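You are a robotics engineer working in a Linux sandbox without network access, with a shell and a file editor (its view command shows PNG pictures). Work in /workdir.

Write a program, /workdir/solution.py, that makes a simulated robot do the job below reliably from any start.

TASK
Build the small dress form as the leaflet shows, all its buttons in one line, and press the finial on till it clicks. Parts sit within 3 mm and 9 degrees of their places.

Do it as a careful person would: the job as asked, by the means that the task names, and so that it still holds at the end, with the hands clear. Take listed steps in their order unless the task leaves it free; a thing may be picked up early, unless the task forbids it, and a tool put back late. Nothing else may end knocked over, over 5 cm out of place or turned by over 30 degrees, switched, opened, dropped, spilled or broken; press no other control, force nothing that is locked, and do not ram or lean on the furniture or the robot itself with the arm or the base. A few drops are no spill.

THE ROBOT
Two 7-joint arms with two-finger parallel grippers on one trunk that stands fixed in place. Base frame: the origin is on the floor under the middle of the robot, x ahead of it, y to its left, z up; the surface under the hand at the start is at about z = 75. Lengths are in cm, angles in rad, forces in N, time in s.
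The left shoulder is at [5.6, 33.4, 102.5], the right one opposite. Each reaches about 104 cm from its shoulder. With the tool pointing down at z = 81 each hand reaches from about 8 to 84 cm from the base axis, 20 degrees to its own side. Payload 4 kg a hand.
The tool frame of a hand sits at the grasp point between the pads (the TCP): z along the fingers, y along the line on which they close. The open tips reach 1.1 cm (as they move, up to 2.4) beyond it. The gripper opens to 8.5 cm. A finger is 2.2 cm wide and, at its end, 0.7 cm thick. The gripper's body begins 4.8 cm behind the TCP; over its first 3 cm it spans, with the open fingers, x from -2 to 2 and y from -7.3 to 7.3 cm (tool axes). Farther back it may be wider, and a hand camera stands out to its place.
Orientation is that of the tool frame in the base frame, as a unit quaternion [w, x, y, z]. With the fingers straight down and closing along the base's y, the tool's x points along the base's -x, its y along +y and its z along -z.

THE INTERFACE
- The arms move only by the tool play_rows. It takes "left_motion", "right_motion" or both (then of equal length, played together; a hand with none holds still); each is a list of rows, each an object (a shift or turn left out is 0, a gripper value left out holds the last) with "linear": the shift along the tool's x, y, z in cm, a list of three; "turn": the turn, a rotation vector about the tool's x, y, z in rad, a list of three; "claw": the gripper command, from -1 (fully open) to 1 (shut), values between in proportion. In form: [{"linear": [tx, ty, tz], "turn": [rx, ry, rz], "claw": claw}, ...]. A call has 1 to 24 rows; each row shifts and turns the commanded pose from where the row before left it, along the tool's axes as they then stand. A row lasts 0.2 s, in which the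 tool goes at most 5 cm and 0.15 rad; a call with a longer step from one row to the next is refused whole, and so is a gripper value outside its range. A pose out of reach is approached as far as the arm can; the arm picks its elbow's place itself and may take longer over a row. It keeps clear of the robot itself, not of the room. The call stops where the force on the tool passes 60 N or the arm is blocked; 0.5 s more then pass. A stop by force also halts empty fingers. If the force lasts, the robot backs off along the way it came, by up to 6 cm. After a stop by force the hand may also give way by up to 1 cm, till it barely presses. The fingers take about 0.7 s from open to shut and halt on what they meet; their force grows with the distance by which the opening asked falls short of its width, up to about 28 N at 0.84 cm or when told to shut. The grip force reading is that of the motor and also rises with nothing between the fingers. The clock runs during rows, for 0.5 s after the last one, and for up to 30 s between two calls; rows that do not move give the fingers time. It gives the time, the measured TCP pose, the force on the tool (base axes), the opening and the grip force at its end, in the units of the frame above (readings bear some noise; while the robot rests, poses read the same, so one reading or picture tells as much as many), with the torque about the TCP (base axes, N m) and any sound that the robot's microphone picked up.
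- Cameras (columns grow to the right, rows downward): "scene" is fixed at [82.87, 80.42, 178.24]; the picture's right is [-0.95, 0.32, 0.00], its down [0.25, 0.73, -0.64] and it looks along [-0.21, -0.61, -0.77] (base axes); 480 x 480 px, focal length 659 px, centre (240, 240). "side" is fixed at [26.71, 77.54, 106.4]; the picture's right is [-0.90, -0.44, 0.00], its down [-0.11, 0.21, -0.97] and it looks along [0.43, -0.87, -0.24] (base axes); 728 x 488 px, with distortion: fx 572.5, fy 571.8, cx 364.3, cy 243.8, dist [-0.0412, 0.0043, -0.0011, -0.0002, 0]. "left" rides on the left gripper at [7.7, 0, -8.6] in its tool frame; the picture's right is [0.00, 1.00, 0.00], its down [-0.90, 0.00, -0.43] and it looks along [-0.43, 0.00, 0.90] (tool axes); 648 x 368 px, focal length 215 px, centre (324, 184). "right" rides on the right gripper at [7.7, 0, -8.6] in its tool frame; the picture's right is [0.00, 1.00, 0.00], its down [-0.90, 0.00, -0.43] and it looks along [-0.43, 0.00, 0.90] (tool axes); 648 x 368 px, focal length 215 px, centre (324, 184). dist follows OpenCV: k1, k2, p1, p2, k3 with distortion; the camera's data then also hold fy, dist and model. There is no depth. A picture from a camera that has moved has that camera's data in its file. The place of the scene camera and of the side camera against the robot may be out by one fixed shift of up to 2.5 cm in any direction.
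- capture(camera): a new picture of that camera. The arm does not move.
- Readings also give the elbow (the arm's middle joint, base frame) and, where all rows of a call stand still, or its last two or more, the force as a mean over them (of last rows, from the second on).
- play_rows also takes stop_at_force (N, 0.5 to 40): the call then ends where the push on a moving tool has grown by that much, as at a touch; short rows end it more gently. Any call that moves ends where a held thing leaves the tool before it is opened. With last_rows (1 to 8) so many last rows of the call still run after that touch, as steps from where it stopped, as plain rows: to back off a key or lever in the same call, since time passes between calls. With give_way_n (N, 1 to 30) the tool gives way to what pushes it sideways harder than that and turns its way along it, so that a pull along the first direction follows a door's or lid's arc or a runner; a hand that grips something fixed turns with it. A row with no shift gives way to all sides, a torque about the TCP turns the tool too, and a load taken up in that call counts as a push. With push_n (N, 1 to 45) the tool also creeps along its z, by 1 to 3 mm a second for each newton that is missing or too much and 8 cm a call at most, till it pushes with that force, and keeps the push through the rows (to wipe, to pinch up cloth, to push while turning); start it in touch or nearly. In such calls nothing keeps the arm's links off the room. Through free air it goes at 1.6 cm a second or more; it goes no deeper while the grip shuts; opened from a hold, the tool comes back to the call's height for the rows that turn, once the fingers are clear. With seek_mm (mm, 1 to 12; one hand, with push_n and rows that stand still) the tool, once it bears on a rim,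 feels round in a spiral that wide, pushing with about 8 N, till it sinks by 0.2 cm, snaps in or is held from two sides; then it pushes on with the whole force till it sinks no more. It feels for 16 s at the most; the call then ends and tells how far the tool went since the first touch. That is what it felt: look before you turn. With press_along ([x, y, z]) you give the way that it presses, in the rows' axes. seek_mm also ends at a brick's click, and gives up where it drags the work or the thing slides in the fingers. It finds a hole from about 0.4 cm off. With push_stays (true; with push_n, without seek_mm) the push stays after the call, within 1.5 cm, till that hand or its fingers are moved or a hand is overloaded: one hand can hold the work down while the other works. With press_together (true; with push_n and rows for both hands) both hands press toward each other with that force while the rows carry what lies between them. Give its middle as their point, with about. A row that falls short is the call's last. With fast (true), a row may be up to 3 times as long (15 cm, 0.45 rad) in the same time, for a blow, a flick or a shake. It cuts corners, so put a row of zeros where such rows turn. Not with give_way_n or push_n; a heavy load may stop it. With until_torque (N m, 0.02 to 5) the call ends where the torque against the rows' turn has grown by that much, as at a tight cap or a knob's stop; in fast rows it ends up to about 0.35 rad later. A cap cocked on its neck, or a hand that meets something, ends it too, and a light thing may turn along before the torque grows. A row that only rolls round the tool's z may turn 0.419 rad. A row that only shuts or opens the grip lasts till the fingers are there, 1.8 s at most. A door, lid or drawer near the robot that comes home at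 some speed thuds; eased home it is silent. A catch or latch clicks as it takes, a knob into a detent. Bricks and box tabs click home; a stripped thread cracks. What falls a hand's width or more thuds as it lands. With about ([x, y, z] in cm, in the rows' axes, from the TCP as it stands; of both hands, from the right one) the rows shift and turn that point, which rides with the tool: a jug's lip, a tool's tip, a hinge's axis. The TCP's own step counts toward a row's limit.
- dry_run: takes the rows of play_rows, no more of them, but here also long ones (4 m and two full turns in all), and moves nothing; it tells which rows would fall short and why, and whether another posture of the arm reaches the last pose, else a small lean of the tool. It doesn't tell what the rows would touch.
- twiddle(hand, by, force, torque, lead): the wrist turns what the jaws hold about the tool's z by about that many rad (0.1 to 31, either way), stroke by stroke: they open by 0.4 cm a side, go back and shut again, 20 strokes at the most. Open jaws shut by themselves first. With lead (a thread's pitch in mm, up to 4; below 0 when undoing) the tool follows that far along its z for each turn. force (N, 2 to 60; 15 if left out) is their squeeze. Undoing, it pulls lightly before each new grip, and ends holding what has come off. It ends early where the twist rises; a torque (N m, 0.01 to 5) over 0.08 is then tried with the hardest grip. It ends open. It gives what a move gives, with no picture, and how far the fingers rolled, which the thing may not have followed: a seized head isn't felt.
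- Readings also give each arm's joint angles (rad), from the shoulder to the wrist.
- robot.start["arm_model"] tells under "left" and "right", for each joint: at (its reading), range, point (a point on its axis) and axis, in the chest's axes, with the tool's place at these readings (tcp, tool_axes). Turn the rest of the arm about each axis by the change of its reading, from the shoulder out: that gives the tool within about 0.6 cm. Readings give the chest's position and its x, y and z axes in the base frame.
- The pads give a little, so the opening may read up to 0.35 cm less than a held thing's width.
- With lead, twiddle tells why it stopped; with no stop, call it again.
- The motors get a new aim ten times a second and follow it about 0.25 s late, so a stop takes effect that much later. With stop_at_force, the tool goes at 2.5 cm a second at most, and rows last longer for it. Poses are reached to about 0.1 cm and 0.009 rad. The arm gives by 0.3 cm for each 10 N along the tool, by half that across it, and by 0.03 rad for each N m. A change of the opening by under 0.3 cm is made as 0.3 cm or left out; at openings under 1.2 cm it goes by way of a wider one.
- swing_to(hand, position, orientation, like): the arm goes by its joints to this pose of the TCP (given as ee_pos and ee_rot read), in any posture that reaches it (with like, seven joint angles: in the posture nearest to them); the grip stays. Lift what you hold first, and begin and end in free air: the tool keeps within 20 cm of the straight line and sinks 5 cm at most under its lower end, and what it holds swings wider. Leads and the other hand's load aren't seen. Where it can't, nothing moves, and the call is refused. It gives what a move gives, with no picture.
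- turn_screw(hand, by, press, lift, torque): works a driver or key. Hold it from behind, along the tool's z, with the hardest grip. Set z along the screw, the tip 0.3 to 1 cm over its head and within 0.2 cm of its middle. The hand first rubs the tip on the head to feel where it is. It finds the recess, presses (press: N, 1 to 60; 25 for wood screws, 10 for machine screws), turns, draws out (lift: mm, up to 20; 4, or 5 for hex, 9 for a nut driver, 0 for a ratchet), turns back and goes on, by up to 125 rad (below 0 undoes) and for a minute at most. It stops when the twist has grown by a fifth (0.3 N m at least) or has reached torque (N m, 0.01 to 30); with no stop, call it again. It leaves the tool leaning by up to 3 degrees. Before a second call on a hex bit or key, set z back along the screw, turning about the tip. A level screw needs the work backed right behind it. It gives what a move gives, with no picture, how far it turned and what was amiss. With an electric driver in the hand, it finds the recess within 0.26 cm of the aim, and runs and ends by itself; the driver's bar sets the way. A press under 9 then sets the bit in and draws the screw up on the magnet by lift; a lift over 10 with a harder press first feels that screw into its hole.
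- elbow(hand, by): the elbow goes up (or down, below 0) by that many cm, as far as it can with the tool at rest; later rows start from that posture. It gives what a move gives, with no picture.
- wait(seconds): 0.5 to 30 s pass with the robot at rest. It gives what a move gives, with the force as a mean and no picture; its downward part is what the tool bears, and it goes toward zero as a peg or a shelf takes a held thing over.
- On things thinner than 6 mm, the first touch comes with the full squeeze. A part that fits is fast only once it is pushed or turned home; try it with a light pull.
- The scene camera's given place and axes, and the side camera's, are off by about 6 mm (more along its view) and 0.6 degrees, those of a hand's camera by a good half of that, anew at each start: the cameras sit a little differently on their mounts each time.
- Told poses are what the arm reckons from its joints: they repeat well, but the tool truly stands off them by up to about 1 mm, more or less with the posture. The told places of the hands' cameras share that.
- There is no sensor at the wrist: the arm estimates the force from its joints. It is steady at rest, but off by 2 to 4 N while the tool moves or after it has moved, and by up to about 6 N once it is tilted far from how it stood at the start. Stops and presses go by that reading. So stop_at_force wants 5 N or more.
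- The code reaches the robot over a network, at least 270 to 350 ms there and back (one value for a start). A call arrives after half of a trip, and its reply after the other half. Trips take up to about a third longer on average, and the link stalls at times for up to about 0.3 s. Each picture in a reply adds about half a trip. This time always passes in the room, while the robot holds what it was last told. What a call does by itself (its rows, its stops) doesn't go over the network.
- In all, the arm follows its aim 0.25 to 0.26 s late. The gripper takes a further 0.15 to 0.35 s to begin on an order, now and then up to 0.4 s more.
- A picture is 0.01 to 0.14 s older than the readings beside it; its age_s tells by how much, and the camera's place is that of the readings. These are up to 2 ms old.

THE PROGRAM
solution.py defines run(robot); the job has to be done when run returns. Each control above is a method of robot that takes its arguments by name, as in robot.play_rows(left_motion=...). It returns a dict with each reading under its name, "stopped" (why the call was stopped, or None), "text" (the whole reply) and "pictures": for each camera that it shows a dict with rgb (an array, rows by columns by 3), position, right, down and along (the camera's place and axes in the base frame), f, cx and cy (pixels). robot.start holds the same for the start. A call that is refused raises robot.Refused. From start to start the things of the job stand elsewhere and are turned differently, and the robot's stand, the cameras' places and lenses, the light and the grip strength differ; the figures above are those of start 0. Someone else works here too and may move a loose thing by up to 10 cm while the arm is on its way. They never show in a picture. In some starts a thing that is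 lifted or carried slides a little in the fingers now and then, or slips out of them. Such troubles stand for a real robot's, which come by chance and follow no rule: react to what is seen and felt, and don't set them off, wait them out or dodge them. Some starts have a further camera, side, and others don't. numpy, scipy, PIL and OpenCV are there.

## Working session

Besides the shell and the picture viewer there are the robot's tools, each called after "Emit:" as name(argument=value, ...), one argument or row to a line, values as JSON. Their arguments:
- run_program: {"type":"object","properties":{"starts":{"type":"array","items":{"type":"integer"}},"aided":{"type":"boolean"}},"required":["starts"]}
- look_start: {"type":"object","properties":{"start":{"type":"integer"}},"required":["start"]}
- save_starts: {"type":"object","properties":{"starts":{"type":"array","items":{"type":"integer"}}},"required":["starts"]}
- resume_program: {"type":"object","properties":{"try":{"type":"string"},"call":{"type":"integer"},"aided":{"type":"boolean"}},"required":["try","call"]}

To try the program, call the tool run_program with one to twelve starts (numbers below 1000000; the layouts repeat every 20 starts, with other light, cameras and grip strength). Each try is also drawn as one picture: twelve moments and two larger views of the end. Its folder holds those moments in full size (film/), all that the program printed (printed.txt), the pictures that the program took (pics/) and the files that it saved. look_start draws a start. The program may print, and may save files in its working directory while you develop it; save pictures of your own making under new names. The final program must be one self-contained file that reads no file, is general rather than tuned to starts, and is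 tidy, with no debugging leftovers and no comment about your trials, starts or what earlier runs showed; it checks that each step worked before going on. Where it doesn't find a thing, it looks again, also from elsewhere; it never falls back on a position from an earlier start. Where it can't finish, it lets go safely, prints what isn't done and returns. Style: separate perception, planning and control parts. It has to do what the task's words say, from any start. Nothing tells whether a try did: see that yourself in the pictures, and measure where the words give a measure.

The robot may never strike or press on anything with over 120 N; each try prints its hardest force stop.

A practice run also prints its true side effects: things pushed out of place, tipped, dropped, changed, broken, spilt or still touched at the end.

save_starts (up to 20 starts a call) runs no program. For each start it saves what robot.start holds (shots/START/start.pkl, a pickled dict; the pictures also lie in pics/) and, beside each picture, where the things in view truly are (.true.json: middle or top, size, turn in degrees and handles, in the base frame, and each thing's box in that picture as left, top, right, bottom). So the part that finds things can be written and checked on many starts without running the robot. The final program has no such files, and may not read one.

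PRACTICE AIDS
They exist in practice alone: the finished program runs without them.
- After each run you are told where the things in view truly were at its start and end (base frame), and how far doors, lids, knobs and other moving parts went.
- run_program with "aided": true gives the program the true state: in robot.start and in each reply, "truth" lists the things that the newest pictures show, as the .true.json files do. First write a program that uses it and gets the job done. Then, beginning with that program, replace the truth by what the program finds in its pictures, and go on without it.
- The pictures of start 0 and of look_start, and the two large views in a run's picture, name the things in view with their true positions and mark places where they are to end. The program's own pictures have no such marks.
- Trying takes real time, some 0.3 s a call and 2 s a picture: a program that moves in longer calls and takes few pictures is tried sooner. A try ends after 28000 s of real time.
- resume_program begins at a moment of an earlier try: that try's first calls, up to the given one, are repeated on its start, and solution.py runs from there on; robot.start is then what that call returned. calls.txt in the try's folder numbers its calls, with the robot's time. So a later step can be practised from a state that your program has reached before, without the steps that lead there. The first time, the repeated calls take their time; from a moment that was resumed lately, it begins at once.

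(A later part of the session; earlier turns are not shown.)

```bash
cd /workdir && cat src/60_job.py
```

```text
# ======================================================================================
# The job.
# ======================================================================================

# Where the left hand looks at the table from, as (x, y, z, yaw, lean); the right hand mirrors it.
SURVEYS = [
    [(46, 30, 105, 0.0, 0.0), (54, 18, 104, 1.57, 0.0), (58, 0, 104, 2.2, 0.45),
     (72, 10, 104, 3.14, 0.45), (72, 32, 104, 3.14, 0.45), (52, 30, 104, 3.9, 0.0)],
    [(42, 12, 105, 0.0, 0.0), (50, 44, 104, 1.2, 0.0), (68, 42, 104, 2.6, 0.45),
     (68, 21, 104, 3.14, 0.45), (54, 4, 104, 3.14, 0.45), (42, 20, 104, 3.14, 0.45)],
]
# Where a hand looks at the rod from: how far beyond it and to its left, as seen from the shoulder.
CLOSE_UPS = [(-10.2, 7.0), (-3.2, 7.0), (-7.2, 0.0), (-3.2, -7.0), (-10.2, -7.0)]


class Job:
    def __init__(self, robot):
        self.robot = robot  #DBG
        self.link = Link(robot)
        self.arms = {side: Arm(self.link, side) for side in ("right", "left")}
        self.scene = Scene()
        self.surveyed = False

    def go_home(self, arm, yaw):
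        """From high above the table, take the posture for looking down with this yaw."""
        arm.move(at_height(arm.pose, max(arm.pose[2, 3], 108.0)))
        arm.move(home_pose(arm.chain, arm.pose[:3, :3]))
        arm.swing(arm.chain.solve(home_pose(arm.chain, hand_axes(yaw * arm.chain.sign)), 0.7, 1))

    def look_around(self, arm, spots):
        """Pictures from the spots. The first ones also tell how the camera sits on the hand."""
        sign, views = arm.chain.sign, []
        self.go_home(arm, 0.3)
        arm.set_fingers(WIDEST)
        for x, y, z, yaw, lean in spots:
            arm.move(make_pose([x, y * sign, z], hand_axes(yaw * sign, lean)))
            views.append(arm.look())
        arm.move(home_pose(arm.chain, arm.pose[:3, :3]))
        return views

    def survey(self):
        """Find the parts, the stand and the clutter. What is missed is looked for from other spots."""
        views, points = [], []
        for arm in self.arms.values():
            self.go_home(arm, 0.3)
        for spots in SURVEYS:
            for arm in self.arms.values():
                fresh = self.look_around(arm, spots)
                pairs = match_features(fresh)
                if arm.mount is None:
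                    arm.mount = calibrate(fresh, pairs)
                views += fresh
                points.append(triangulate(pairs))
            if read_table(self.scene, views, np.vstack(points)):
                break
        note('survey', self.robot_time(), 'missing', [p.name for p in PARTS if not self.scene.as_it_lies(p) and p not in self.scene.built], 'fallen', [(p.name,p.on_side) for p in self.scene.lying if p.is_really])  #DBG
        dump(self, 'survey', views=views, points=points)  #DBG
        if self.scene.stand is None or self.scene.clutter is None:
            raise Setback("the stand was not found")
        self.study_rod()
        self.surveyed = True

    def study_rod(self):
        """Find from close pictures how the flat rod is turned, and whether a missing part sits on it."""
        scene = self.scene
        foot = scene.stand[:3, 3]
        arm = self.arms["left" if foot[1] > 0 else "right"]
        away = np.arctan2(*(foot - arm.chain.shoulder)[1::-1])
        axes, views = hand_axes(away + np.pi, 0.45), []
        self.go_home(arm, 2.8)
        arm.move(make_pose([50.0, 25.0 * arm.chain.sign, 106.0], axes))
        for ahead, left in CLOSE_UPS:
            pose = make_pose(foot + ahead * heading(away) + left * heading(away + np.pi / 2) + 3.5 * UP, axes)
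            if arm.chain.solve(pose, 0.7, 1) is not None:
                arm.move(pose)
                views.append(arm.look())
        arm.move(at_height(arm.pose, 108.0), home_pose(arm.chain, axes))
        fit = fit_rod(scene.built, foot, views)
        note('rod', P(fit.pose), round(fit.match,2), TR('foot'))  #DBG
        dump(self, 'rod', views=views)  #DBG
        if fit.match < 0.4:
            raise Setback("the rod was not seen")
        turn = wrap(2 * (yaw_of(fit.pose) - yaw_of(scene.stand))) / 2
        if abs(turn) < 0.12 and any(part.keyed for part in scene.built):
            turn = 0.0
        scene.stand = upright(*fit.pose[:2, 3], TIP, yaw_of(scene.stand) + turn)
        part = scene.next_part
        if not scene.as_it_lies(part) and part not in scene.built and is_mounted(part, scene.place_of(part), views):
            scene.built.append(part)

    def spot(self, arm, part, expected):
        """Look at a part on the table from close by, and give its pose."""
        view = arm.look()
        score, fit = find_near(part, expected, [view])
        note('  spot', part.name, 'moved', np.round(gap_between(fit.pose, expected),2), 'score', round(score,2), round(fit.match,2), P(fit.pose), TR(part.name))  #DBG
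        dump(self, 'spot', views=[view], part=part.name, expected=expected)  #DBG
        distance, angle = gap_between(fit.pose, expected)
        if (score < 0.3 and fit.match < 0.6) or distance > 1.0 or angle > 0.2:
            raise Setback(f"the {part.name} is not where it should be")
        self.scene.lying[part] = upright(*fit.pose[:2, 3], TABLE, yaw_of(fit.pose))
        return self.scene.lying[part]

    def descend(self, arm, tool):
        """Bring the empty hand straight down to this pose."""
        arm.move(shifted(tool, HOVER * UP))
        if arm.feel(tool) and arm.pose[2, 3] > tool[2, 3] + 0.3:
            note('  blocked at', round(arm.pose[2,3]-tool[2,3],2), arm.read('ft_force'))  #DBG
            raise Setback("something is in the way of the fingers")

    def nudge(self, arm, trip):
        """Slide a part along the table with the fingertips."""
        self.descend(arm, trip.grip.tool(trip.source))
        arm.feel(trip.grip.tool(trip.goal), step=0.3)
        arm.move(shifted(arm.pose, 0.1 * (trip.source - trip.goal)[:3, 3]))
        arm.move(shifted(arm.pose, HOVER * UP))
        self.surveyed = False

    def pick_up(self, arm, grip, tool):
        self.descend(arm, tool)
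        arm.set_fingers(grip.width - grip.part.squeeze)
        note('  grip', round(grip.width,2), arm.opening, arm.read('grasp_force'), arm.read('ft_force'))  #DBG
        if not arm.holds(grip) or arm.opening > grip.width + 0.4:
            arm.set_fingers(grip.opening)
            raise Setback(f"the fingers missed the {grip.part.name}")
        arm.retrace(-1)

    def set_down(self, arm, grip, tool):
        """Lower the held part to the table, let go of it and rise again."""
        mark = len(arm.trail)
        if not arm.feel(shifted(tool, 1.0 * UP)) or arm.pose[2, 3] > tool[2, 3] + 1.2:
            arm.feel(shifted(tool, -0.15 * UP), step=0.2)
        note('  down', np.round((arm.pose - tool)[:3,3],2), arm.read('ft_force'), arm.opening)  #DBG
        arm.set_fingers(grip.opening)
        arm.retrace(mark)

    def aim(self, arm, grip):
        """Look at the rod and the held part from two spots. Gives the part's pose in the tool's frame."""
        part, scene, views = grip.part, self.scene, []
        for pose in sight_poses(arm.chain, grip, scene.stand)[:2]:
            arm.move(pose)
            views.append(arm.look())
        expected = np.linalg.inv(grip.tool(np.eye(4)))
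        held = fit_held(part, expected, grip.yaw, views)
        hidden = [view.fingers | view.cover([transform(view.tool @ held.pose, part.points)], 3) for view in views]
        rod = fit_stand(scene.built, scene.stand, views, (6, 4, 2.5, 1.5, 1.5), 0.0, hidden)
        note('  held', D(np.linalg.inv(expected) @ held.pose), DEBUG['held'], held.count, P(arm.pose @ held.pose), TR(part.name))  #DBG
        note('  stand', P(rod.pose), round(rod.match,2), rod.count, TR('foot'))  #DBG
        dump(self, 'aim', views=views, part=part.name, grip=(grip.yaw, grip.lean))  #DBG
        slide, tip = gap_between(held.pose, expected)
        if not arm.holds(grip) or slide > 0.8 or tip > 0.22:
            raise Setback(f"the {part.name} has shifted in the fingers")
        if rod.match < 0.4:
            raise Setback("the rod is not where it should be")
        scene.stand = upright(*rod.pose[:2, 3], TIP, yaw_of(scene.stand))
        return held

    def lower(self, arm, grip, held):
        """Run the held part down the rod. Gives the height at which it sticks, or None if it does not."""
        seat = seat_of(grip.part)

        def height():
            return (arm.pose @ held)[2, 3]

        over = at_height(self.scene.stand, TIP + 1.0) @ np.linalg.inv(held)
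        arm.move(over, pace=2.0)
        arm.settle()
        arm.feel(shifted(over, (arm.pose - over)[:3, 3] / 2 - 0.5 * UP))
        for level, step, force in ((TIP - 2.8, 0.2, 7), (seat + 0.8, 0.5, 12), (seat - 0.25, 0.2, 7)):
            level, before = max(level, seat - 0.25), np.inf
            while level + 0.5 < height() < before - 0.15 and arm.holds(grip):
                before = height()
                arm.feel(shifted(arm.pose, (level - before) * UP), step, force)
                note('    at', round(height() - seat,2), round(height(),2), arm.read('ft_force'), arm.opening)  #DBG
            if height() > level + 0.6:
                break
        seated = height() < seat + (0.7 if grip.part is FINIAL else 1.3 if seat < TIP - 4.0 else 0.35)
        return None if seated or not arm.holds(grip) else height()

    def thread(self, arm, grip):
        """Run the held part down the rod. If its slot catches on the rod's corners, it is tried a little turned."""
        scene, mark = self.scene, len(arm.trail)
        yaw, twists = yaw_of(scene.stand), itertools.cycle((0.0, 0.08, -0.08))
        try:
            for _ in range(5):
                held = self.aim(arm, grip)
                if held.match > 0.5:
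                    stuck = self.lower(arm, grip, held.pose)
                    if stuck is None:
                        yaw = yaw_of(scene.stand)
                        return
                    if grip.part.keyed and TIP - 2.6 < stuck < TIP - 1.0:
                        scene.stand = upright(*scene.stand[:3, 3], yaw + next(twists))
                note('  RETRY')  #DBG
                arm.retrace(mark)
            raise Setback(f"the {grip.part.name} does not go onto the rod")
        finally:
            scene.stand = upright(*scene.stand[:3, 3], yaw)

    @contextmanager
    def carrying(self, arm, trip):
        """Take up a part and carry it along the trip. After a setback it is put back, if it is still held."""
        grip, part = trip.grip, trip.grip.part
        tool = grip.tool(self.spot(arm, part, trip.source))
        self.pick_up(arm, grip, tool)
        mark = len(arm.trail)
        try:
            arm.move(*trip.carry)
            if not arm.holds(grip):
                raise Setback(f"the {part.name} has slipped out")
            yield
        except Setback:
            self.scene.dropped.add(part.upright)
            arm.retrace(mark)
            if arm.holds(grip):
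                self.set_down(arm, grip, tool)
            raise

    def shift(self, arm, trip):
        """Take a part to another spot on the table."""
        with self.carrying(arm, trip):
            self.set_down(arm, trip.grip, trip.grip.tool(trip.goal))
            self.spot(arm, trip.grip.part, trip.goal)

    def tip(self, arm, trip):
        """Turn a fallen part over. How it then lies has to be seen."""
        with self.carrying(arm, trip):
            self.set_down(arm, trip.grip, trip.grip.tool(trip.goal))
        self.surveyed = False

    def mount(self, arm, trip):
        """Put a part on the rod, let go of it and see that it sits there."""
        grip, part, scene = trip.grip, trip.grip.part, self.scene
        with self.carrying(arm, trip):
            mark, self.link.clicked = len(arm.trail), False
            self.thread(arm, grip)
            arm.set_fingers(grip.opening)
            _, behind, over = sight_poses(arm.chain, grip, scene.stand)
            arm.trail[mark + 1:] = [at_height(arm.pose, over[2, 3])]
            arm.retrace(-1)
            arm.move(shifted(behind, 4.0 * UP))
            view = arm.look()
            dump(self, 'mounted', views=[view], part=part.name)  #DBG
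            if not is_mounted(part, scene.place_of(part), [view]):
                raise Setback(f"the {part.name} is not seen on the rod")
        del scene.lying[part]
        scene.built.append(part)

    def press(self, arm, trip):
        """Press the finial down, harder each time, until it is heard to go home."""
        tool = trip.grip.tool(trip.goal)
        arm.move(*trip.carry)
        view = arm.look()
        dump(self, 'press', views=[view])  #DBG
        if not is_mounted(FINIAL, trip.goal, [view]):
            self.scene.built.remove(FINIAL)
            raise Setback("the finial is not seen on the rod")
        arm.move(shifted(tool, 2.0 * UP))
        arm.feel(shifted(tool, -0.1 * UP), step=0.2)
        note('  touch', (arm.pose-tool)[:3,3], arm.read('ft_force'), arm.opening)  #DBG
        for force in (15, 25, 35, 45):
            if not self.link.clicked:
                arm.push_down(force)
                note('  press', force, (arm.pose-tool)[:3,3], arm.read('ft_force'), self.link.clicked)  #DBG
        arm.ease_off()
        arm.move(shifted(tool, HOVER * UP))
        if not self.link.clicked:
            raise Setback("the finial was not heard to click")

    def make(self, trip):
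        """Carry out a trip. After a setback the arm goes home the way it came."""
        arm = self.arms[trip.side]
        dump(self, 'state')  #DBG
        note(self.robot_time(), 'call', self.robot.calls, 'd', COUNT[0], trip.grip.part.name, trip.task, trip.side, 'lean', trip.grip.lean, 'yaw', round(trip.grip.yaw,2), 'to', P(trip.goal))  #DBG
        try:
            arm.swing(trip.posture)
            arm.set_fingers(trip.grip.opening)
            arm.move(*trip.inward)
            getattr(self, trip.task)(arm, trip)
            arm.move(*trip.outward)
        except Setback:
            arm.retrace()
            raise

    def robot_time(self): return self.link.readings['t']  #DBG

    def advance(self):
        """Plan the next trip and make it."""
        part = self.scene.next_part
        chains = {side: arm.chain for side, arm in self.arms.items()}
        postures = {side: arm.read("joint angles") for side, arm in self.arms.items()}
        trip = plan_trip(self.scene, part, chains, postures)
        if not trip:
            dump(self, 'noplan')  #DBG
            raise Setback(f"no way was found to the {part.name}")
        self.make(trip)

    @property
    def done(self):
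        return FINIAL in self.scene.built and self.link.clicked

    def build(self):
        """Make trip after trip. After each setback the table is surveyed anew."""
        steps, setbacks = Counter(), Counter()
        self.surveyed = bool(STATE)  #DBG
        while not self.done and steps[self.scene.next_part] < 20 and setbacks[self.scene.next_part] < 6:
            part = self.scene.next_part
            steps[part] += 1
            try:
                (self.advance if self.surveyed else self.survey)()
            except Setback as setback:
                print(f"Setback: {setback}.")
                note('SETBACK', self.robot_time(), setback)  #DBG
                setbacks[part] += 1
                self.surveyed = False
        self.report()

    def report(self):
        left = [part.name for part in PARTS if part not in self.scene.built]
        if left:
            print(f"Not done: these parts are not on the rod: {', '.join(left)}.")
        elif not self.done:
            print("Not done: the finial sits on the rod but has not clicked.")
        else:
            print("Done: the form is built and the finial has clicked.")


def run(robot):
    robot = Spy(robot)  #DBG
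    if STATE: return restore(Job(robot)).build()  #DBG
    Job(robot).build()
```

```bash
cd /workdir && cat src/00_head.py src/10_shapes.py src/20_geometry.py
```

```text
import itertools
import re
from collections import Counter
from contextlib import contextmanager, suppress
from dataclasses import dataclass, field, replace
from functools import cached_property, lru_cache, partial
from operator import itemgetter

import cv2
import numpy as np
from scipy import ndimage
from scipy.optimize import least_squares
from scipy.spatial.distance import cdist
from scipy.spatial.transform import Rotation

TABLE = 75.0


# ======================================================================================
# What the parts, the stand and the hand look like.
# ======================================================================================

def oval(z, length, width=None, offset=0.0):
    """A level ring of points with these half axes, its middle `offset` along y."""
    angles = np.linspace(0, 2 * np.pi, 48, endpoint=False)
    return np.column_stack([length * np.cos(angles), offset + (width or length) * np.sin(angles),
                            np.full(len(angles), z)])


def oblong(z, length, width):
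    return np.array([[length, width, z], [-length, width, z], [-length, -width, z], [length, -width, z]])


@dataclass(frozen=True, eq=False)
class Part:
    """A part in its own frame: the origin is at the foot of its hole, and a slice's button faces -y.

    The pads take it from the height `held_from` up, and are told to close by `squeeze` beyond its width.
    A part that has fallen over is a Part of its own, which names the one that it `is_really`.
    """

    name: str
    colour: tuple
    sections: tuple
    keyed: bool = False
    dark_button: bool = False
    mirror: bool = False
    rim: bool = True
    bored: bool = True
    held_from: float = 0.2
    squeeze: float = 1.6
    on_side: bool = False
    is_really: "Part" = None

    @cached_property
    def rings(self):
        rings = np.array([oval(*section) for section in self.sections])
        if self.on_side:
            rings = rings[..., ::-1] * [1, 1, -1] + [-rings[..., 2].max() / 2, 0.0, rings[..., 0].max()]
        return rings

    @cached_property
    def points(self):
        return np.vstack(self.rings)

    @cached_property
    def height(self):
        return self.points[:, 2].max()

    @property
    def radius(self):
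        return np.abs(self.points[:, :2]).max()

    @property
    def oblong(self):
        """Whether it matters how the part is turned on the table."""
        return self.keyed or self.on_side

    @property
    def upright(self):
        return self.is_really or self

    @cached_property
    def fallen(self):
        """The ways in which the part may lie after a fall: on its head, or on its side with its top toward x."""
        reverse = tuple((self.height - z, *outline) for z, *outline in self.sections[::-1])
        on_head = replace(self, sections=reverse, rim=True, is_really=self)
        on_side = replace(self, on_side=True, rim=False, bored=False, mirror=False, is_really=self)
        ways = [(on_head, self.bored and not self.mirror), (on_side, not self.keyed and self.height > self.radius / 2)]
        return [way for way, possible in ways if possible]


def plain_slice(name, colour, bottom, top):
    """A slice that narrows steeply toward its top is held low and gently, or it is squeezed out of the pads."""
    part = Part(name + " slice", colour, ((0.0, *bottom), (1.6, *top)), keyed=True)
    return replace(part, held_from=0.05, squeeze=0.75) if bottom[1] - top[1] > 0.3 else part


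# The leaflet's order, from the foot up.
PARTS = [
    Part("turned column", (178, 149, 98), ((0.0, 1.52), (1.2, 1.67), (1.6, 1.72), (2.0, 1.67), (3.2, 1.41)),
         held_from=0.6),
    Part("hip disc", (207, 205, 197), ((0.0, 2.75), (0.9, 2.75)), mirror=True),
    plain_slice("blue", (75, 104, 152), (4.28, 2.78, 0.0), (4.40, 2.85, 0.0)),
    plain_slice("yellow", (200, 186, 101), (4.41, 2.86, 0.0), (4.01, 2.61, 0.0)),
    plain_slice("green", (97, 130, 78), (4.03, 2.62, 0.0), (3.28, 2.23, 0.0)),
    plain_slice("pink", (197, 164, 164), (3.29, 2.24, 0.0), (2.97, 2.08, 0.0)),
    plain_slice("purple", (133, 93, 139), (2.95, 2.06, 0.0), (3.49, 2.49, -0.3)),
    plain_slice("orange", (191, 137, 71), (3.46, 2.46, -0.3), (3.97, 2.83, -0.6)),
    plain_slice("teal", (103, 169, 165), (3.99, 2.85, -0.6), (4.20, 2.38, -0.2)),
    plain_slice("red", (169, 67, 61), (4.20, 2.40, -0.2), (4.50, 1.87, 0.0)),
    Part("shoulder slice", (202, 195, 170), ((0.0, 4.52, 1.91), (0.92, 4.52, 1.83), (2.1, 1.61, 1.31)),
         keyed=True, dark_button=True, rim=False),
    Part("neck piece", (194, 186, 163), ((0.0, 1.31), (1.4, 1.17))),
    Part("neck ring", (197, 175, 74), ((0.0, 1.53), (0.9, 1.53)), mirror=True),
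    Part("finial", (163, 126, 77), ((0.0, 1.14), (1.75, 1.22), (2.3, 0.84), (2.7, 0.28)),
         rim=False, bored=False, held_from=0.5),
]
FINIAL = PARTS[-1]
SLOT, BORE = (0.617, 0.367), 0.7

# The stand's frame is at the tip of its rod, with x along the rod's wide side.
TIP = TABLE + 24.5
FOOT = Part("foot", (155, 154, 145), ((0.0, 6.03), (0.78, 6.03)), rim=False, bored=False)
HUB = Part("hub", FOOT.colour, ((0.0, 4.0), (2.0, 4.0)))
BARE_ROD = Part("rod", FOOT.colour, ((0.0, 0.7), (TIP - TABLE, 0.7)))
ROD, PIN = (0.6, 0.345), 0.235


def seat_of(part):
    """The height at which the part's underside belongs."""
    return TABLE + 2.0 + sum(below.height for below in PARTS[:PARTS.index(part)])


def fingertip(opening):
    """How far the fingertips reach beyond the tool's point at this opening."""
    return np.sqrt(5.715 ** 2 - (opening / 2 - 0.49) ** 2) - 3.22


def finger_solids(opening):
    """The fingers and the palm as convex clouds of corner points, in the tool's frame."""
    half, tip = opening / 2, fingertip(opening)
    knuckle = max(6.4, half + 3.1)
    pad = [(half, tip), (half + 0.75, tip), (half + 1.5, tip - 3.8), (half, tip - 3.8)]
    links = [(half, tip - 3.8), (half + 1.6, tip - 3.3), (half + 3.1, tip - 4.6), (knuckle, -6.0),
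             (knuckle, -9.0), (0.5, -9.0), (0.5, -7.0)]
    palm = [(0.0, -4.8), (3.0, -4.8), (3.8, -8.0), (0.0, -8.0)]
    return [np.array([(x, side * y, z) for y, z in profile for x in (-depth, depth)])
            for profile, depth in ((pad, 1.1), (links, 2.0), (palm, 2.0)) for side in (-1, 1)]


def hand_solids(opening):
    """The whole hand up to the wrist: fingers, body, cameras and the box on its back."""
    boxes = [((3.0, 9.7), (-2.3, 2.3), (-12.0, -7.0)), ((3.0, 7.5), (-4.7, 4.7), (-19.0, -13.0)),
             ((-6.0, -3.0), (-2.5, 2.5), (-11.5, -7.5))]
    body = np.vstack([oval(-7.5, 4.2)[::6], oval(-36.0, 5.0)[::6]])
    return finger_solids(opening) + [np.array(list(itertools.product(*box))) for box in boxes] + [body]


def filled(solids):
    """Points about a centimetre apart on the edges of convex solids and across them."""
    points = np.vstack([np.linspace(a, b, int(np.linalg.norm(b - a)) + 2)
                        for solid in solids for a, b in itertools.combinations(solid, 2)])
    return points[np.unique(np.round(points / [0.7, 0.7, 0.9]), axis=0, return_index=True)[1]]


@lru_cache(maxsize=None)
def hand_points(opening):
    return filled(hand_solids(opening))


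# ======================================================================================
# Geometry. A pose is a 4 x 4 matrix; lengths are in cm and angles in rad.
# ======================================================================================

UP = np.array([0.0, 0.0, 1.0])
FINGERS_DOWN = np.diag([-1.0, 1.0, -1.0])


def wrap(angle):
    return (angle + np.pi) % (2 * np.pi) - np.pi


def unit(vectors):
    return vectors / np.maximum(np.linalg.norm(vectors, axis=-1, keepdims=True), 1e-12)


def heading(yaw):
    return np.array([np.cos(yaw), np.sin(yaw), 0.0])


def rotation(vector):
    return cv2.Rodrigues(np.asarray(vector, float))[0]


def rotation_vector(matrix):
    return Rotation.from_matrix(matrix).as_rotvec()


def make_pose(position, axes=np.eye(3)):
    pose = np.eye(4)
    pose[:3, :3], pose[:3, 3] = axes, position
    return pose


def upright(x, y, z, yaw=0.0):
    return make_pose([x, y, z], rotation(yaw * UP))


def hand_axes(yaw, lean=0.0):
    """Tool axes with the wrist leaning toward `yaw` and the camera on the upper side."""
    return rotation(yaw * UP) @ rotation([0.0, lean, 0.0]) @ FINGERS_DOWN


def shifted(pose, shift):
    return make_pose(pose[:3, 3] + shift, pose[:3, :3])


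def at_height(pose, z):
    return shifted(pose, (z - pose[2, 3]) * UP)


def nudged(pose, step):
    """The pose moved by a shift (first three values) and a turn (last three) in its own axes."""
    return pose @ make_pose(step[:3], rotation(step[3:]))


def transform(pose, points):
    return points @ pose[:3, :3].T + pose[:3, 3]


def yaw_of(pose):
    return np.arctan2(pose[1, 0] - pose[0, 1], pose[0, 0] + pose[1, 1])


def tilt_of(pose):
    return np.arccos(np.clip(pose[2, 2], -1.0, 1.0))


def gap_between(a, b):
    """Distance and angle between two poses."""
    return (np.linalg.norm(a[:3, 3] - b[:3, 3]),
            np.linalg.norm(rotation_vector(a[:3, :3].T @ b[:3, :3])))


def interpolate(start, waypoints, step, turn):
    """Poses along straight lines through the waypoints, at most `step` and `turn` apart."""
    poses = []
    for goal in waypoints:
        shift = goal[:3, 3] - start[:3, 3]
        spin = rotation_vector(start[:3, :3].T @ goal[:3, :3])
        count = int(np.ceil(max(np.linalg.norm(shift) / step, np.linalg.norm(spin) / turn, 1)))
        poses += [make_pose(start[:3, 3] + share * shift, start[:3, :3] @ rotation(share * spin))
                  for share in np.arange(1, count + 1) / count]
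        start = goal
    return poses


CELL = 0.3
GRID = np.stack(np.meshgrid(np.arange(25, 105, CELL), np.arange(-66, 66, CELL), indexing="ij"), -1)


def cells(points):
    """Row and column of the grid's cell under each point."""
    index = np.round((points[..., :2] - GRID[0, 0]) / CELL).astype(int)
    return tuple(np.moveaxis(np.clip(index, 0, np.array(GRID.shape[:2]) - 1), -1, 0))
```

```bash
cd /workdir && cat src/40_chain.py src/42_plan.py
```

```text
# ======================================================================================
# Planning: the arm's joints, the room that the hand needs, and the choice of grips.
# ======================================================================================

class Chain:
    """The joints of one arm, from the model that the robot gives at the start."""

    MARGIN = np.array([0.15, 0.15, 0.15, 0.1, 0.15, 0.1, 0.12])

    def __init__(self, start, side):
        model = start["arm_model"][side]
        chest = make_pose(start["chest position"], np.array(start["chest axes"]).T)
        self.sign = 1 if side == "left" else -1
        self.low, self.high = np.array(model["range"]).T + [self.MARGIN, -self.MARGIN]
        self.points = transform(chest, np.array(model["point"] + [model["tcp"]]))
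        self.axes = unit(np.array(model["axis"]) @ chest[:3, :3].T)
        self.tool = Rotation.from_matrix(chest[:3, :3] @ np.array(model["tool_axes"]).T).as_matrix()
        self.points, self.axes, stretched = self.forward(-np.array(model["at"]))
        self.tool = stretched[:3, :3]
        self.shoulder = np.array([*self.points[0, :2], self.points[1, 2]])
        self.upper, self.fore, self.hand = np.diff(self.points[[1, 3, 5, 7], 2])

    def forward(self, joints):
        """The joints' places (and the tool's), the joints' axes and the tool's pose."""
        turned, points, axes = np.eye(3), [self.points[0]], []
        for axis, angle, link in zip(self.axes, joints, np.diff(self.points, axis=0)):
            axes.append(turned @ axis)
            turned = turned @ rotation(axis * angle)
            points.append(points[-1] + turned @ link)
        return np.array(points), np.array(axes), make_pose(points[-1], turned @ self.tool)

    def follow(self, joints, pose):
        """The least joint motion that brings the tool to a nearby pose, as the arm does it."""
        weights = np.array([0.01, 0.01, 0.01, 1.0, 1.0, 1.0])
        for _ in range(8):
            points, axes, now = self.forward(joints)
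            spin = cv2.Rodrigues(pose[:3, :3] @ now[:3, :3].T)[0].ravel()
            error = np.r_[pose[:3, 3] - now[:3, 3], spin] * weights
            if np.linalg.norm(error) < 1e-3:
                return joints if np.all((joints > self.low) & (joints < self.high)) else None
            jacobian = np.vstack([np.cross(axes, points[-1] - points[:-1]).T, axes.T]) * weights[:, None]
            joints = joints + jacobian.T @ np.linalg.solve(jacobian @ jacobian.T + 1e-5 * np.eye(6), error)
        return None

    def solve(self, pose, swivel, bend):
        """Joints for a pose, with the elbow swung outward by `swivel` and the wrist bent to `bend` (+1, -1)."""
        reach = pose[:3, 3] - self.hand * pose[:3, 2] - self.shoulder
        distance = np.linalg.norm(reach)
        cosine = (self.upper ** 2 + distance ** 2 - self.fore ** 2) / (2 * self.upper * distance)
        if cosine >= 1:
            return None
        along = reach / distance
        left = unit(np.cross(UP, along))
        aside = np.cos(swivel) * np.cross(along, left) + self.sign * np.sin(swivel) * left
        upper = cosine * along + np.sqrt(1 - cosine ** 2) * aside
        fore = unit(reach - self.upper * upper)
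        hinge = unit(np.cross(upper, fore))
        shoulder = np.column_stack([np.cross(hinge, upper), hinge, upper])
        elbow = np.arccos(upper @ fore)
        wrist = (shoulder @ rotation([0.0, elbow, 0.0])).T @ pose[:3, :3] @ self.tool.T
        first, last = (self._euler(matrix) for matrix in (shoulder, wrist))
        if bend < 0:
            last = last * [1, -1, 1] + [np.pi, 0.0, np.pi]
        senses = self.axes[:, 1] + self.axes[:, 2]
        return self.follow(wrap(np.r_[first, elbow, last] * np.sign(senses)), pose)

    @staticmethod
    def _euler(matrix):
        """The turns about z, y and z that make up a rotation."""
        return np.array([np.arctan2(matrix[1, 2], matrix[0, 2]), np.arccos(np.clip(matrix[2, 2], -1, 1)),
                         np.arctan2(matrix[2, 1], -matrix[2, 0])])

    def limbs(self, joints):
        """Points along the forearm (the first six) and the hand."""
        points = self.forward(joints)[0]
        return np.vstack([np.linspace(points[3], points[5], 6), np.linspace(points[5], points[7], 5)[1:]])

    def stretch(self, pose):
        """How far the wrist is from the shoulder."""
        return np.linalg.norm(pose[:3, 3] - self.hand * pose[:3, 2] - self.shoulder)

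    def reaches(self, pose):
        return any(self.solve(pose, swivel, bend) is not None for bend in (1, -1) for swivel in (0.7, 0.2, 1.1))


WIDEST = 8.53
LEAN = 1.03
HOVER = 5.0
SKEW = 0.3
MARGINS = (0.7, 0.4, 0.15)
TURNS = (0.0, 0.5, -0.5, 1.0, -1.0)
WRIST_HOME = np.array([38.0, 46.0, 142.0])


def home_pose(chain, axes):
    """Where an arm waits, and changes its posture, with its tool turned this way."""
    return make_pose(WRIST_HOME * [1, chain.sign, 1] + chain.hand * axes[:, 2], axes)


@dataclass
class Grip:
    """A way to take a part: the hand's yaw against the part's own, and its lean."""

    part: Part
    yaw: float
    lean: float

    @cached_property
    def span(self):
        """The part's extent along the line on which the fingers close."""
        across = self.part.points @ heading(self.yaw + np.pi / 2)
        return across.min(), across.max()

    @property
    def width(self):
        return self.span[1] - self.span[0]

    @property
    def skew(self):
        """The angle at which the pads meet the line between their two points of contact."""
        across = heading(self.yaw + np.pi / 2)
        reach = self.part.points @ across
        chord = self.part.points[np.argmax(reach)] - self.part.points[np.argmin(reach)]
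        return np.arccos(min(unit(chord[:2]) @ across[:2], 1.0))

    @property
    def opening(self):
        return round(min(self.width + 1.8, WIDEST), 1)

    def tool(self, pose):
        """The tool's pose for the part at this pose: pads across its middle, just clear of its underside."""
        axes, tip = hand_axes(self.yaw, self.lean), fingertip(self.width)
        middle = axes @ [-1.1 * np.sin(self.lean) / np.sin(LEAN), 0.0, tip - 0.25]
        lowest = axes[2] @ [-1.1 * np.sign(self.lean), 0.0, tip]
        position = np.mean(self.span) * heading(self.yaw + np.pi / 2) - middle
        return pose @ make_pose([*position[:2], self.part.held_from - lowest], axes)

    @cached_property
    def loaded(self):
        """The points of the hand with the part in it."""
        return np.vstack([hand_points(self.opening), transform(np.linalg.inv(self.tool(np.eye(4))), self.part.points[::3])])


@dataclass
class Nudge(Grip):
    """Not a grip: the fingertips, a little apart, stand behind the part to slide it toward `course`."""

    course: float
    opening = 1.4

    def tool(self, pose):
        axes, forward = hand_axes(self.yaw, self.lean), heading(self.course)
        points = hand_points(self.opening) @ axes.T
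        lift = 0.5 - points[:, 2].min()
        front = np.max(points[points[:, 2] + lift < self.part.height + 0.3] @ forward)
        back = np.min(self.part.points @ forward) - 0.6
        middle = self.part.points.mean(0) @ heading(self.course + np.pi / 2) * heading(self.course + np.pi / 2)
        return pose @ make_pose(middle + (back - front) * forward + lift * UP, axes)


@dataclass
class Press(Grip):
    """Not a grip: the shut fingers lie level on top of the part, to press it down with their side."""

    opening = 0.0

    @property
    def loaded(self):
        return hand_points(self.opening)

    def tool(self, pose):
        axes = hand_axes(self.yaw, self.lean)
        return pose @ make_pose(self.part.height * UP - axes @ [-1.1, 0.0, fingertip(self.opening) - 1.2], axes)


def sight_poses(chain, grip, stand):
    """Two tool poses from which the camera sees both the held part and the rod, and the one over the rod."""
    over = grip.tool(at_height(stand, TIP + 1.0))
    back, aside = heading(yaw_of(stand) + grip.yaw), over[:3, 1]
    if aside @ (chain.shoulder - over[:3, 3]) < 0:
        aside = -aside
    return [shifted(over, 2.0 * back + (grip.width / 2 + 6.0) * aside),
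            shifted(over, (3.0 + 1.6 * grip.part.radius) * back), over]


@dataclass
class Trip:
    """An arm's way from home to a part at `source`, on with it to `goal`, and back home."""

    task: str
    side: str
    grip: Grip
    source: np.ndarray
    goal: np.ndarray
    posture: np.ndarray
    inward: list
    carry: list
    outward: list


class Space:
    """The room over the table in which a hand may work on one part."""

    def __init__(self, scene, part, margin):
        self.scene, self.part = scene, part
        self.beside_rod = self._surroundings(margin)
        self.near = np.maximum(self.beside_rod, self._form(margin + 0.3))
        self.far = np.maximum(self._surroundings(margin + 0.6), self._form(margin + 1.5))

    @staticmethod
    def _heights(things, margin):
        tops = [(transform(pose, part.points)[:, 2].max() + margin) * footprint(part, pose, margin) for part, pose in things]
        return np.max(tops, axis=0) if tops else 0.0

    def _surroundings(self, margin):
        """How high the hand must stay over each cell to clear the clutter and the other loose parts."""
        clutter = cv2.dilate(np.where(self.scene.clutter > TABLE, self.scene.clutter + margin, 0.0), disc(margin))
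        others = [(part, pose) for part, pose in self.scene.lying.items() if part is not self.part]
        return np.maximum(clutter, self._heights(others, margin))

    def _form(self, margin):
        """How high the hand must stay over each cell to clear the stand and what is on it."""
        foot = at_height(self.scene.stand, TABLE)
        built = [(part, self.scene.place_of(part)) for part in self.scene.built]
        return self._heights([(FOOT, foot), (HUB, foot), (BARE_ROD, foot)] + built, margin)

    def admits(self, pose, points, heights=None):
        placed = transform(pose, points)
        return np.all(placed[:, 2] > (self.near if heights is None else heights)[cells(placed)])

    def admits_grip(self, grip, pose):
        tool = grip.tool(pose)
        return self.admits(tool, hand_points(grip.opening)) and self.admits(shifted(tool, HOVER * UP), grip.loaded)

    def ways(self, start, goal, points, turn=0.0):
        """Up to three free ways, as lists of waypoints, on which the hand turns about the vertical."""
        a, b = start[:3, 3], goal[:3, 3]
        low = min(a[2], b[2])
        detours = [[np.array(via)] for via in itertools.product(range(36, 77, 10), range(-40, 41, 10), (low, low + 6, 106))]
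        detours.sort(key=lambda vias: np.linalg.norm(np.diff([a, *vias, b], axis=0), axis=1).sum())
        hops = [[end + max(z - end[2], 0) * UP for end in (a, b)] for z in (low + 4, low + 10, 104)]
        exits = [[end + 10 * heading(yaw) + 4 * UP] for yaw in np.pi * np.array([1.0, 0.5, 1.5]) for end in (a, b)]
        found = []
        for vias in [[]] + detours[:10] + hops[:2] + exits + detours[10:70] + hops[2:]:
            stops = np.array([a, *vias, b])
            shares = np.r_[0, np.cumsum(np.linalg.norm(np.diff(stops, axis=0), axis=1) + 1e-3)]
            shares /= shares[-1]
            marks = np.union1d(shares, np.linspace(0, 1, int(abs(turn) / 2) + 2))[1:]
            waypoints = [make_pose([np.interp(mark, shares, stop) for stop in stops.T],
                                   rotation(mark * turn * UP) @ start[:3, :3]) for mark in marks]
            if all(self.admits(pose, points, self.near if cdist([pose[:3, 3]], [a, b]).min() < 7 else self.far)
                   for pose in interpolate(start, waypoints, 1.5, 0.12)):
                found.append(waypoints)
                if len(found) == 3:
                    break
        return found


class Planner:
    """Plans trips for one part in the scene as it is now."""

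    def __init__(self, scene, part, chains, postures, margin):
        self.scene, self.part, self.chains, self.postures = scene, part, chains, postures
        self.pose = scene.lying.get(part)
        self.space = Space(scene, part, margin)
        self.resting = {side: chains[side].limbs(joints) for side, joints in postures.items()}

    def _follow(self, side, joints, start, waypoints):
        """The arm's joints after it has gone through the waypoints, or None if it can't."""
        chain, other = self.chains[side], self.resting["right" if side == "left" else "left"]
        for pose in interpolate(start, waypoints, 5.0, 0.2):
            joints = chain.follow(joints, pose)
            if joints is None or abs(joints[5]) < 0.25:
                return None
            limbs = chain.limbs(joints)
            if cdist(limbs, other).min() < 19 or np.any(limbs[:6, 2] - 6 < self.space.far[cells(limbs[:6])]):
                return None
        return joints

    def _take(self, side, joints, start, ways, then=()):
        """The first of the ways that the arm can follow, with its joints after that and the moves `then`."""
        for way in ways if joints is not None else ():
            end = self._follow(side, joints, start, [*way, *then])
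            if end is not None:
                return way, end
        return None, None

    def _trip(self, task, side, grip, pose, goal, turn, work):
        """Plan the way to the part at `pose`, the carry to the moves `work`, and the way home from them."""
        chain, tool, empty = self.chains[side], grip.tool(pose), hand_points(grip.opening)
        hover = shifted(tool, HOVER * UP)
        postures = [chain.solve(tool, swivel, bend)
                    for swivel, bend in itertools.product((0.7, 0.35, 1.0, 1.3), (-1, 1) if grip.lean >= LEAN else (1,))]
        postures = [self._take(side, joints, tool, [[hover]])[1] for joints in postures]
        postures = [joints for joints in postures if joints is not None]
        if not postures or not all(chain.reaches(stop) for stop in work):
            return None
        carries = self.space.ways(hover, work[0], grip.loaded, turn)
        entries, exits = (carries and self.space.ways(end, home_pose(chain, end[:3, :3]), empty) for end in (hover, work[-1]))
        for joints in postures if entries and exits else ():
            carry, done = self._take(side, joints, hover, carries, work[1:])
            outward = self._take(side, done, work[-1], exits)[0]
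            inward, posture = self._take(side, joints if outward else None, hover, entries)
            if inward:
                return Trip(task, side, grip, pose, goal, posture, inward[::-1] + [hover], carry, outward)
        return None

    @cached_property
    def stances(self):
        """The arms and grips with which a leaning hand can run the part down the rod, the easiest first."""
        stand, found = self.scene.stand, []
        yaws = (0.0, np.pi) if self.part.keyed else np.linspace(0, 2 * np.pi, 12, endpoint=False)
        for (side, chain), yaw in itertools.product(self.chains.items(), yaws):
            grip = Grip(self.part, yaw, LEAN)
            seated = grip.tool(self.scene.place_of(self.part))
            reach = chain.stretch(seated)
            strain = abs(reach - 50) + 8 * abs(wrap(yaw_of(stand) + yaw - 2.6 * chain.sign)) + 6 * abs(np.sin(yaw))
            if reach < 69 and self.space.admits(seated, hand_points(grip.opening), self.space.beside_rod):
                found.append((strain, side, grip))
        return [stance[1:] for stance in sorted(found, key=itemgetter(0))[:4]]

    def finishing(self, pose, stances):
        """A trip that takes the part, lying at this pose, to its place on the rod. None if there is none."""
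        stand, place = self.scene.stand, self.scene.place_of(self.part)
        turns = [wrap(yaw_of(stand) - yaw_of(pose))] if self.part.keyed else TURNS
        for turn, (side, grip) in itertools.product(turns, stances):
            lying = upright(*pose[:3, 3], yaw_of(stand) - turn)
            if abs(turn) < 1.2 and self.space.admits_grip(grip, lying):
                aside, behind, over = sight_poses(self.chains[side], grip, stand)
                work = [aside, behind, over, grip.tool(place), over, shifted(behind, 4.0 * UP)]
                trip = self._trip("mount", side, grip, lying, place, turn, work)
                if trip:
                    return trip
        return None

    def direct(self):
        return self.finishing(self.pose, self.stances)

    def pressing(self):
        """A trip that looks at the part, which sits on the rod, and then presses it down."""
        place, options = self.scene.place_of(self.part), []
        for (side, chain), yaw in itertools.product(self.chains.items(), np.arange(24) * np.pi / 12):
            press = Press(self.part, yaw, np.pi / 2)
            strain = abs(chain.stretch(press.tool(place)) - 50) + 8 * abs(wrap(yaw_of(place) + yaw - 2.6 * chain.sign))
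            options.append((strain, side, press))
        for _, side, press in sorted(options, key=itemgetter(0)):
            tool = press.tool(place)
            look = nudged(tool, [1.0, -5.0 * self.chains[side].sign, -9.0, 0.0, 0.0, 0.0])
            work = [look, shifted(tool, 2.0 * UP), tool, shifted(tool, HOVER * UP)]
            if all(self.space.admits(pose, press.loaded, self.space.beside_rod) for pose in work):
                trip = self._trip("press", side, press, place, place, 0.0, work)
                if trip:
                    return trip
        return None

    @cached_property
    def upright_grips(self):
        """Grips from above that fit in beside the part's neighbours, as (side, grip), the surest first."""
        options = []
        for (side, chain), step, lean in itertools.product(self.chains.items(), range(24), (0.0, 0.25, -0.25, 0.5, 0.75)):
            grip = Grip(self.part, step * np.pi / 12, lean)
            reach = chain.stretch(shifted(grip.tool(self.pose), HOVER * UP))
            awry = self.part.oblong * (0 if step % 12 == 0 else 1.5 if step % 6 == 0 else 2 + abs(np.sin(2 * grip.yaw)))
            aside = abs(wrap(yaw_of(self.pose) + grip.yaw - 2.8 * chain.sign))
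            if reach < 72 and grip.width < WIDEST - 0.9 and (awry == 0 or grip.skew < SKEW and not self.part.on_side):
                options.append((awry + 2 * abs(lean) + max(reach - 60, 0) / 8 + 0.1 * aside, side, grip))
        free = (option[1:] for option in sorted(options, key=itemgetter(0)) if self.space.admits_grip(option[2], self.pose))
        return list(itertools.islice(free, 8))

    def _free_spots(self, cost, room=0.6):
        """Spots with room for the part, in the order of their cost."""
        free = self.scene.table & (cv2.dilate(self.space.near, disc(self.part.radius + room)) == 0)
        spots = GRID[::5, ::5][free[::5, ::5]]
        return spots[np.argsort(np.linalg.norm(spots - self.pose[:2, 3], axis=1) + cost(spots))]

    def _handy_yaw(self, side, grip):
        """How the part should lie to be taken in this stance."""
        return yaw_of(self.scene.stand)

    def _stages(self, side, grip):
        """Poses on the table from which the leaning hand can take the part, the handiest first."""
        stand, offered = self.scene.stand, []
        for turn in TURNS:
            for spot in self._free_spots(lambda spots: 0.7 * np.linalg.norm(spots - stand[:2, 3], axis=1)):
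                stage = upright(*spot, TABLE, self._handy_yaw(side, grip) - turn)
                if (all(np.linalg.norm(spot - other) > 5 or turn != angle for other, angle in offered)
                        and 33 < self.chains[side].stretch(grip.tool(stage)) < 68 and self.space.admits_grip(grip, stage)):
                    offered.append((spot, turn))
                    yield stage

    def _shift(self, stage, keep_yaw):
        """A trip that takes the part from above and sets it down at the stage."""
        least = wrap(yaw_of(stage) - yaw_of(self.pose))
        turns = (least, least - np.copysign(2 * np.pi, least)) if keep_yaw else (0.0, 1.0, -1.0)
        for (side, grip), turn in itertools.product(self.upright_grips, turns):
            goal = upright(*stage[:3, 3], yaw_of(self.pose) + turn)
            down, over = grip.tool(goal), shifted(grip.tool(goal), HOVER * UP)
            if abs(turn) < 4.2 and self.space.admits_grip(grip, goal):
                trip = self._trip("shift", side, grip, self.pose, goal, turn, [over, down, over])
                if trip:
                    return trip
        return None

    def staging(self):
        """A trip that sets the part down where, and as, it can be taken to the rod. None if there is none."""
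        for stance in self.stances if self.upright_grips else ():
            for stage in itertools.islice(self._stages(*stance), 10):
                trip = self.finishing(stage, [stance]) and self._shift(stage, self.part.oblong)
                if trip:
                    return trip
        return None

    def shelvings(self):
        """Trips that set the part down somewhere else, well away from the rod."""
        offered = [self.pose[:2, 3]]
        for spot in self._free_spots(lambda spots: 0.0) if self.upright_grips else ():
            if np.linalg.norm(spot - self.scene.stand[:2, 3]) > 17 and cdist([spot], offered).min() > 7:
                offered.append(spot)
                trip = self._shift(upright(*spot, TABLE), False)
                if trip:
                    yield trip

    def _slide(self, way, course):
        """A trip that slides the part through these poses."""
        for lean, side, yaw in itertools.product((0.0, 0.25, 0.5), self.chains, (course, course + np.pi)):
            nudge = Nudge(self.part, yaw, lean, course)
            start, end = nudge.tool(way[0]), nudge.tool(way[-1])
            if all(self.space.admits(nudge.tool(pose), hand_points(nudge.opening)) for pose in way):
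                work = [shifted(start, HOVER * UP), start, end, shifted(end, HOVER * UP)]
                trip = self._trip("nudge", side, nudge, self.pose, way[-1], 0.0, work)
                if trip:
                    return trip
        return None

    def _slides(self):
        """Trips that slide the part to where the fingers fit round it, each with a planner for going on from there."""
        on_table = cv2.dilate(np.uint8(self.scene.table), disc(4.0))
        courses = sorted(np.arange(24) * np.pi / 12, key=lambda course: abs(np.sin(2 * course)))
        for length, course in itertools.product((3.0, 5.0, 8.0, 11.0), courses):
            way = [nudged(self.pose, [*step * heading(course), 0, 0, 0]) for step in np.arange(0.0, length + 0.1)]
            if on_table[cells(way[-1][:3, 3])] and all(self.space.admits(pose, self.part.points) for pose in way[1:]):
                there = replace(self.scene, lying={**self.scene.lying, self.part: way[-1]})
                onward = type(self)(there, self.part, self.chains, self.postures, MARGINS[0])
                trip = onward.upright_grips and self._slide(way, course)
                if trip:
                    yield trip, onward

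    def nudging(self):
        """A trip that slides the part out of a tight spot. None if there is none."""
        slides = itertools.islice(self._slides(), 6)
        return next((trip for trip, onward in slides if onward.direct() or onward.staging()), None)


class Righter(Planner):
    """Plans trips for a fallen part, which the hand pitches over about the line between its pads.

    A round part is turned by a right angle at a time. A slice is stood on its end, just past its balance.
    """

    @cached_property
    def stances(self):
        if self.part.keyed:
            ways = [(0.0, LEAN), (np.pi, LEAN)]
        elif self.part.on_side:
            ways = [(np.pi, LEAN - np.pi / 2), (0.0, LEAN)]
        else:
            ways = [(yaw, LEAN - np.pi / 2) for yaw in np.arange(6) * np.pi / 3]
        return [(side, Grip(self.part, *way)) for way in ways for side in self.chains]

    def _handy_yaw(self, side, grip):
        return 2.0 * self.chains[side].sign - grip.yaw

    def _pitched(self, grip, level):
        """The pose in which to let go of the part, for it to come to rest near the pose `level`."""
        pitch = (2.0 if self.part.keyed else np.pi / 2) * -np.sign(grip.lean)
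        axes = rotation(pitch * heading(grip.yaw + np.pi / 2))
        foot = 0.55 * self.part.radius * self.part.keyed * heading(grip.yaw)
        goal = level @ make_pose(foot - axes @ self.part.points.mean(0), axes)
        hand = transform(grip.tool(goal), hand_points(grip.opening))
        lowest = min(transform(goal, self.part.points)[:, 2].min(), hand[:, 2].min() - 0.3)
        return shifted(goal, (TABLE - lowest) * UP)

    def _tipping(self, side, grip, pose, spot, turn):
        level = upright(*spot, TABLE, yaw_of(pose) + turn)
        goal = self._pitched(grip, level)
        high, down = grip.tool(shifted(level, 10.0 * UP)), grip.tool(goal)
        over = shifted(down, HOVER * UP)
        if all(self.space.admits(tool, grip.loaded) for tool in interpolate(down, [over, high], 2.0, 0.12)):
            trip = self._trip("tip", side, grip, pose, goal, turn, [high, over, down, over])
            return trip and replace(trip, carry=trip.carry + [over])
        return None

    @cached_property
    def _roomy_spots(self):
        """A few spots toward the middle of the table with room for the part to topple."""
        middle, spots = GRID[self.scene.table].mean(0), []
        for spot in self._free_spots(lambda spots: 2 * np.linalg.norm(spots - middle, axis=1), 1.5):
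            if len(spots) < 6 and all(np.linalg.norm(spot - other) > 6 for other in spots):
                spots.append(spot)
        return spots

    def finishing(self, pose, stances):
        """A trip that turns over the part, lying at this pose. None if there is none."""
        for side, grip in stances:
            if self.chains[side].reaches(grip.tool(pose)) and self.space.admits_grip(grip, pose):
                for turn, spot in itertools.product((0.0, 0.8, -0.8), self._roomy_spots):
                    trip = self._tipping(side, grip, pose, spot, turn)
                    if trip:
                        return trip
        return None


def plan_part(scene, part, chains, postures):
    """The next trip for a part: straight to its task if that can be, else to a better spot on the table."""
    planner = Righter if part.is_really else Planner
    roomy, snug, tight = (planner(scene, part, chains, postures, margin) for margin in MARGINS)
    return (roomy.direct() or snug.direct() or roomy.staging() or snug.staging() or snug.nudging()
            or tight.direct() or tight.staging() or tight.nudging())


def plan_clearing(scene, other, part, chains, postures):
    """A trip that moves another part aside, to a spot from which it does not hinder this one."""
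    for margin in MARGINS:
        for trip in itertools.islice(Planner(scene, other, chains, postures, margin).shelvings(), 3):
            if plan_part(replace(scene, lying={**scene.lying, other: trip.goal}), part, chains, postures):
                return trip
    return None


def plan_trip(scene, part, chains, postures):
    """The next trip of the job. Parts that are in the way, or that the growing form would shut in, go first."""
    def distances(pose):
        return {other: np.linalg.norm((there - pose)[:2, 3]) for other, there in scene.lying.items() if other is not part}

    if part in scene.built:
        return Planner(scene, part, chains, postures, MARGINS[0]).pressing()
    grown, part = replace(scene, built=scene.built + [part]), scene.as_it_lies(part)
    if part is None:
        return None
    shut_in = [other for other, distance in distances(scene.stand).items()
               if distance < 17 and not Planner(grown, other, chains, postures, MARGINS[0]).upright_grips]
    neighbours = [other for other, _ in sorted(distances(scene.lying[part]).items(), key=itemgetter(1))[:3]]
    for other in shut_in + [part] + neighbours:
        trip = plan_part(scene, part, chains, postures) if other is part else plan_clearing(scene, other, part, chains, postures)
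        if trip:
            return trip
    return None
```

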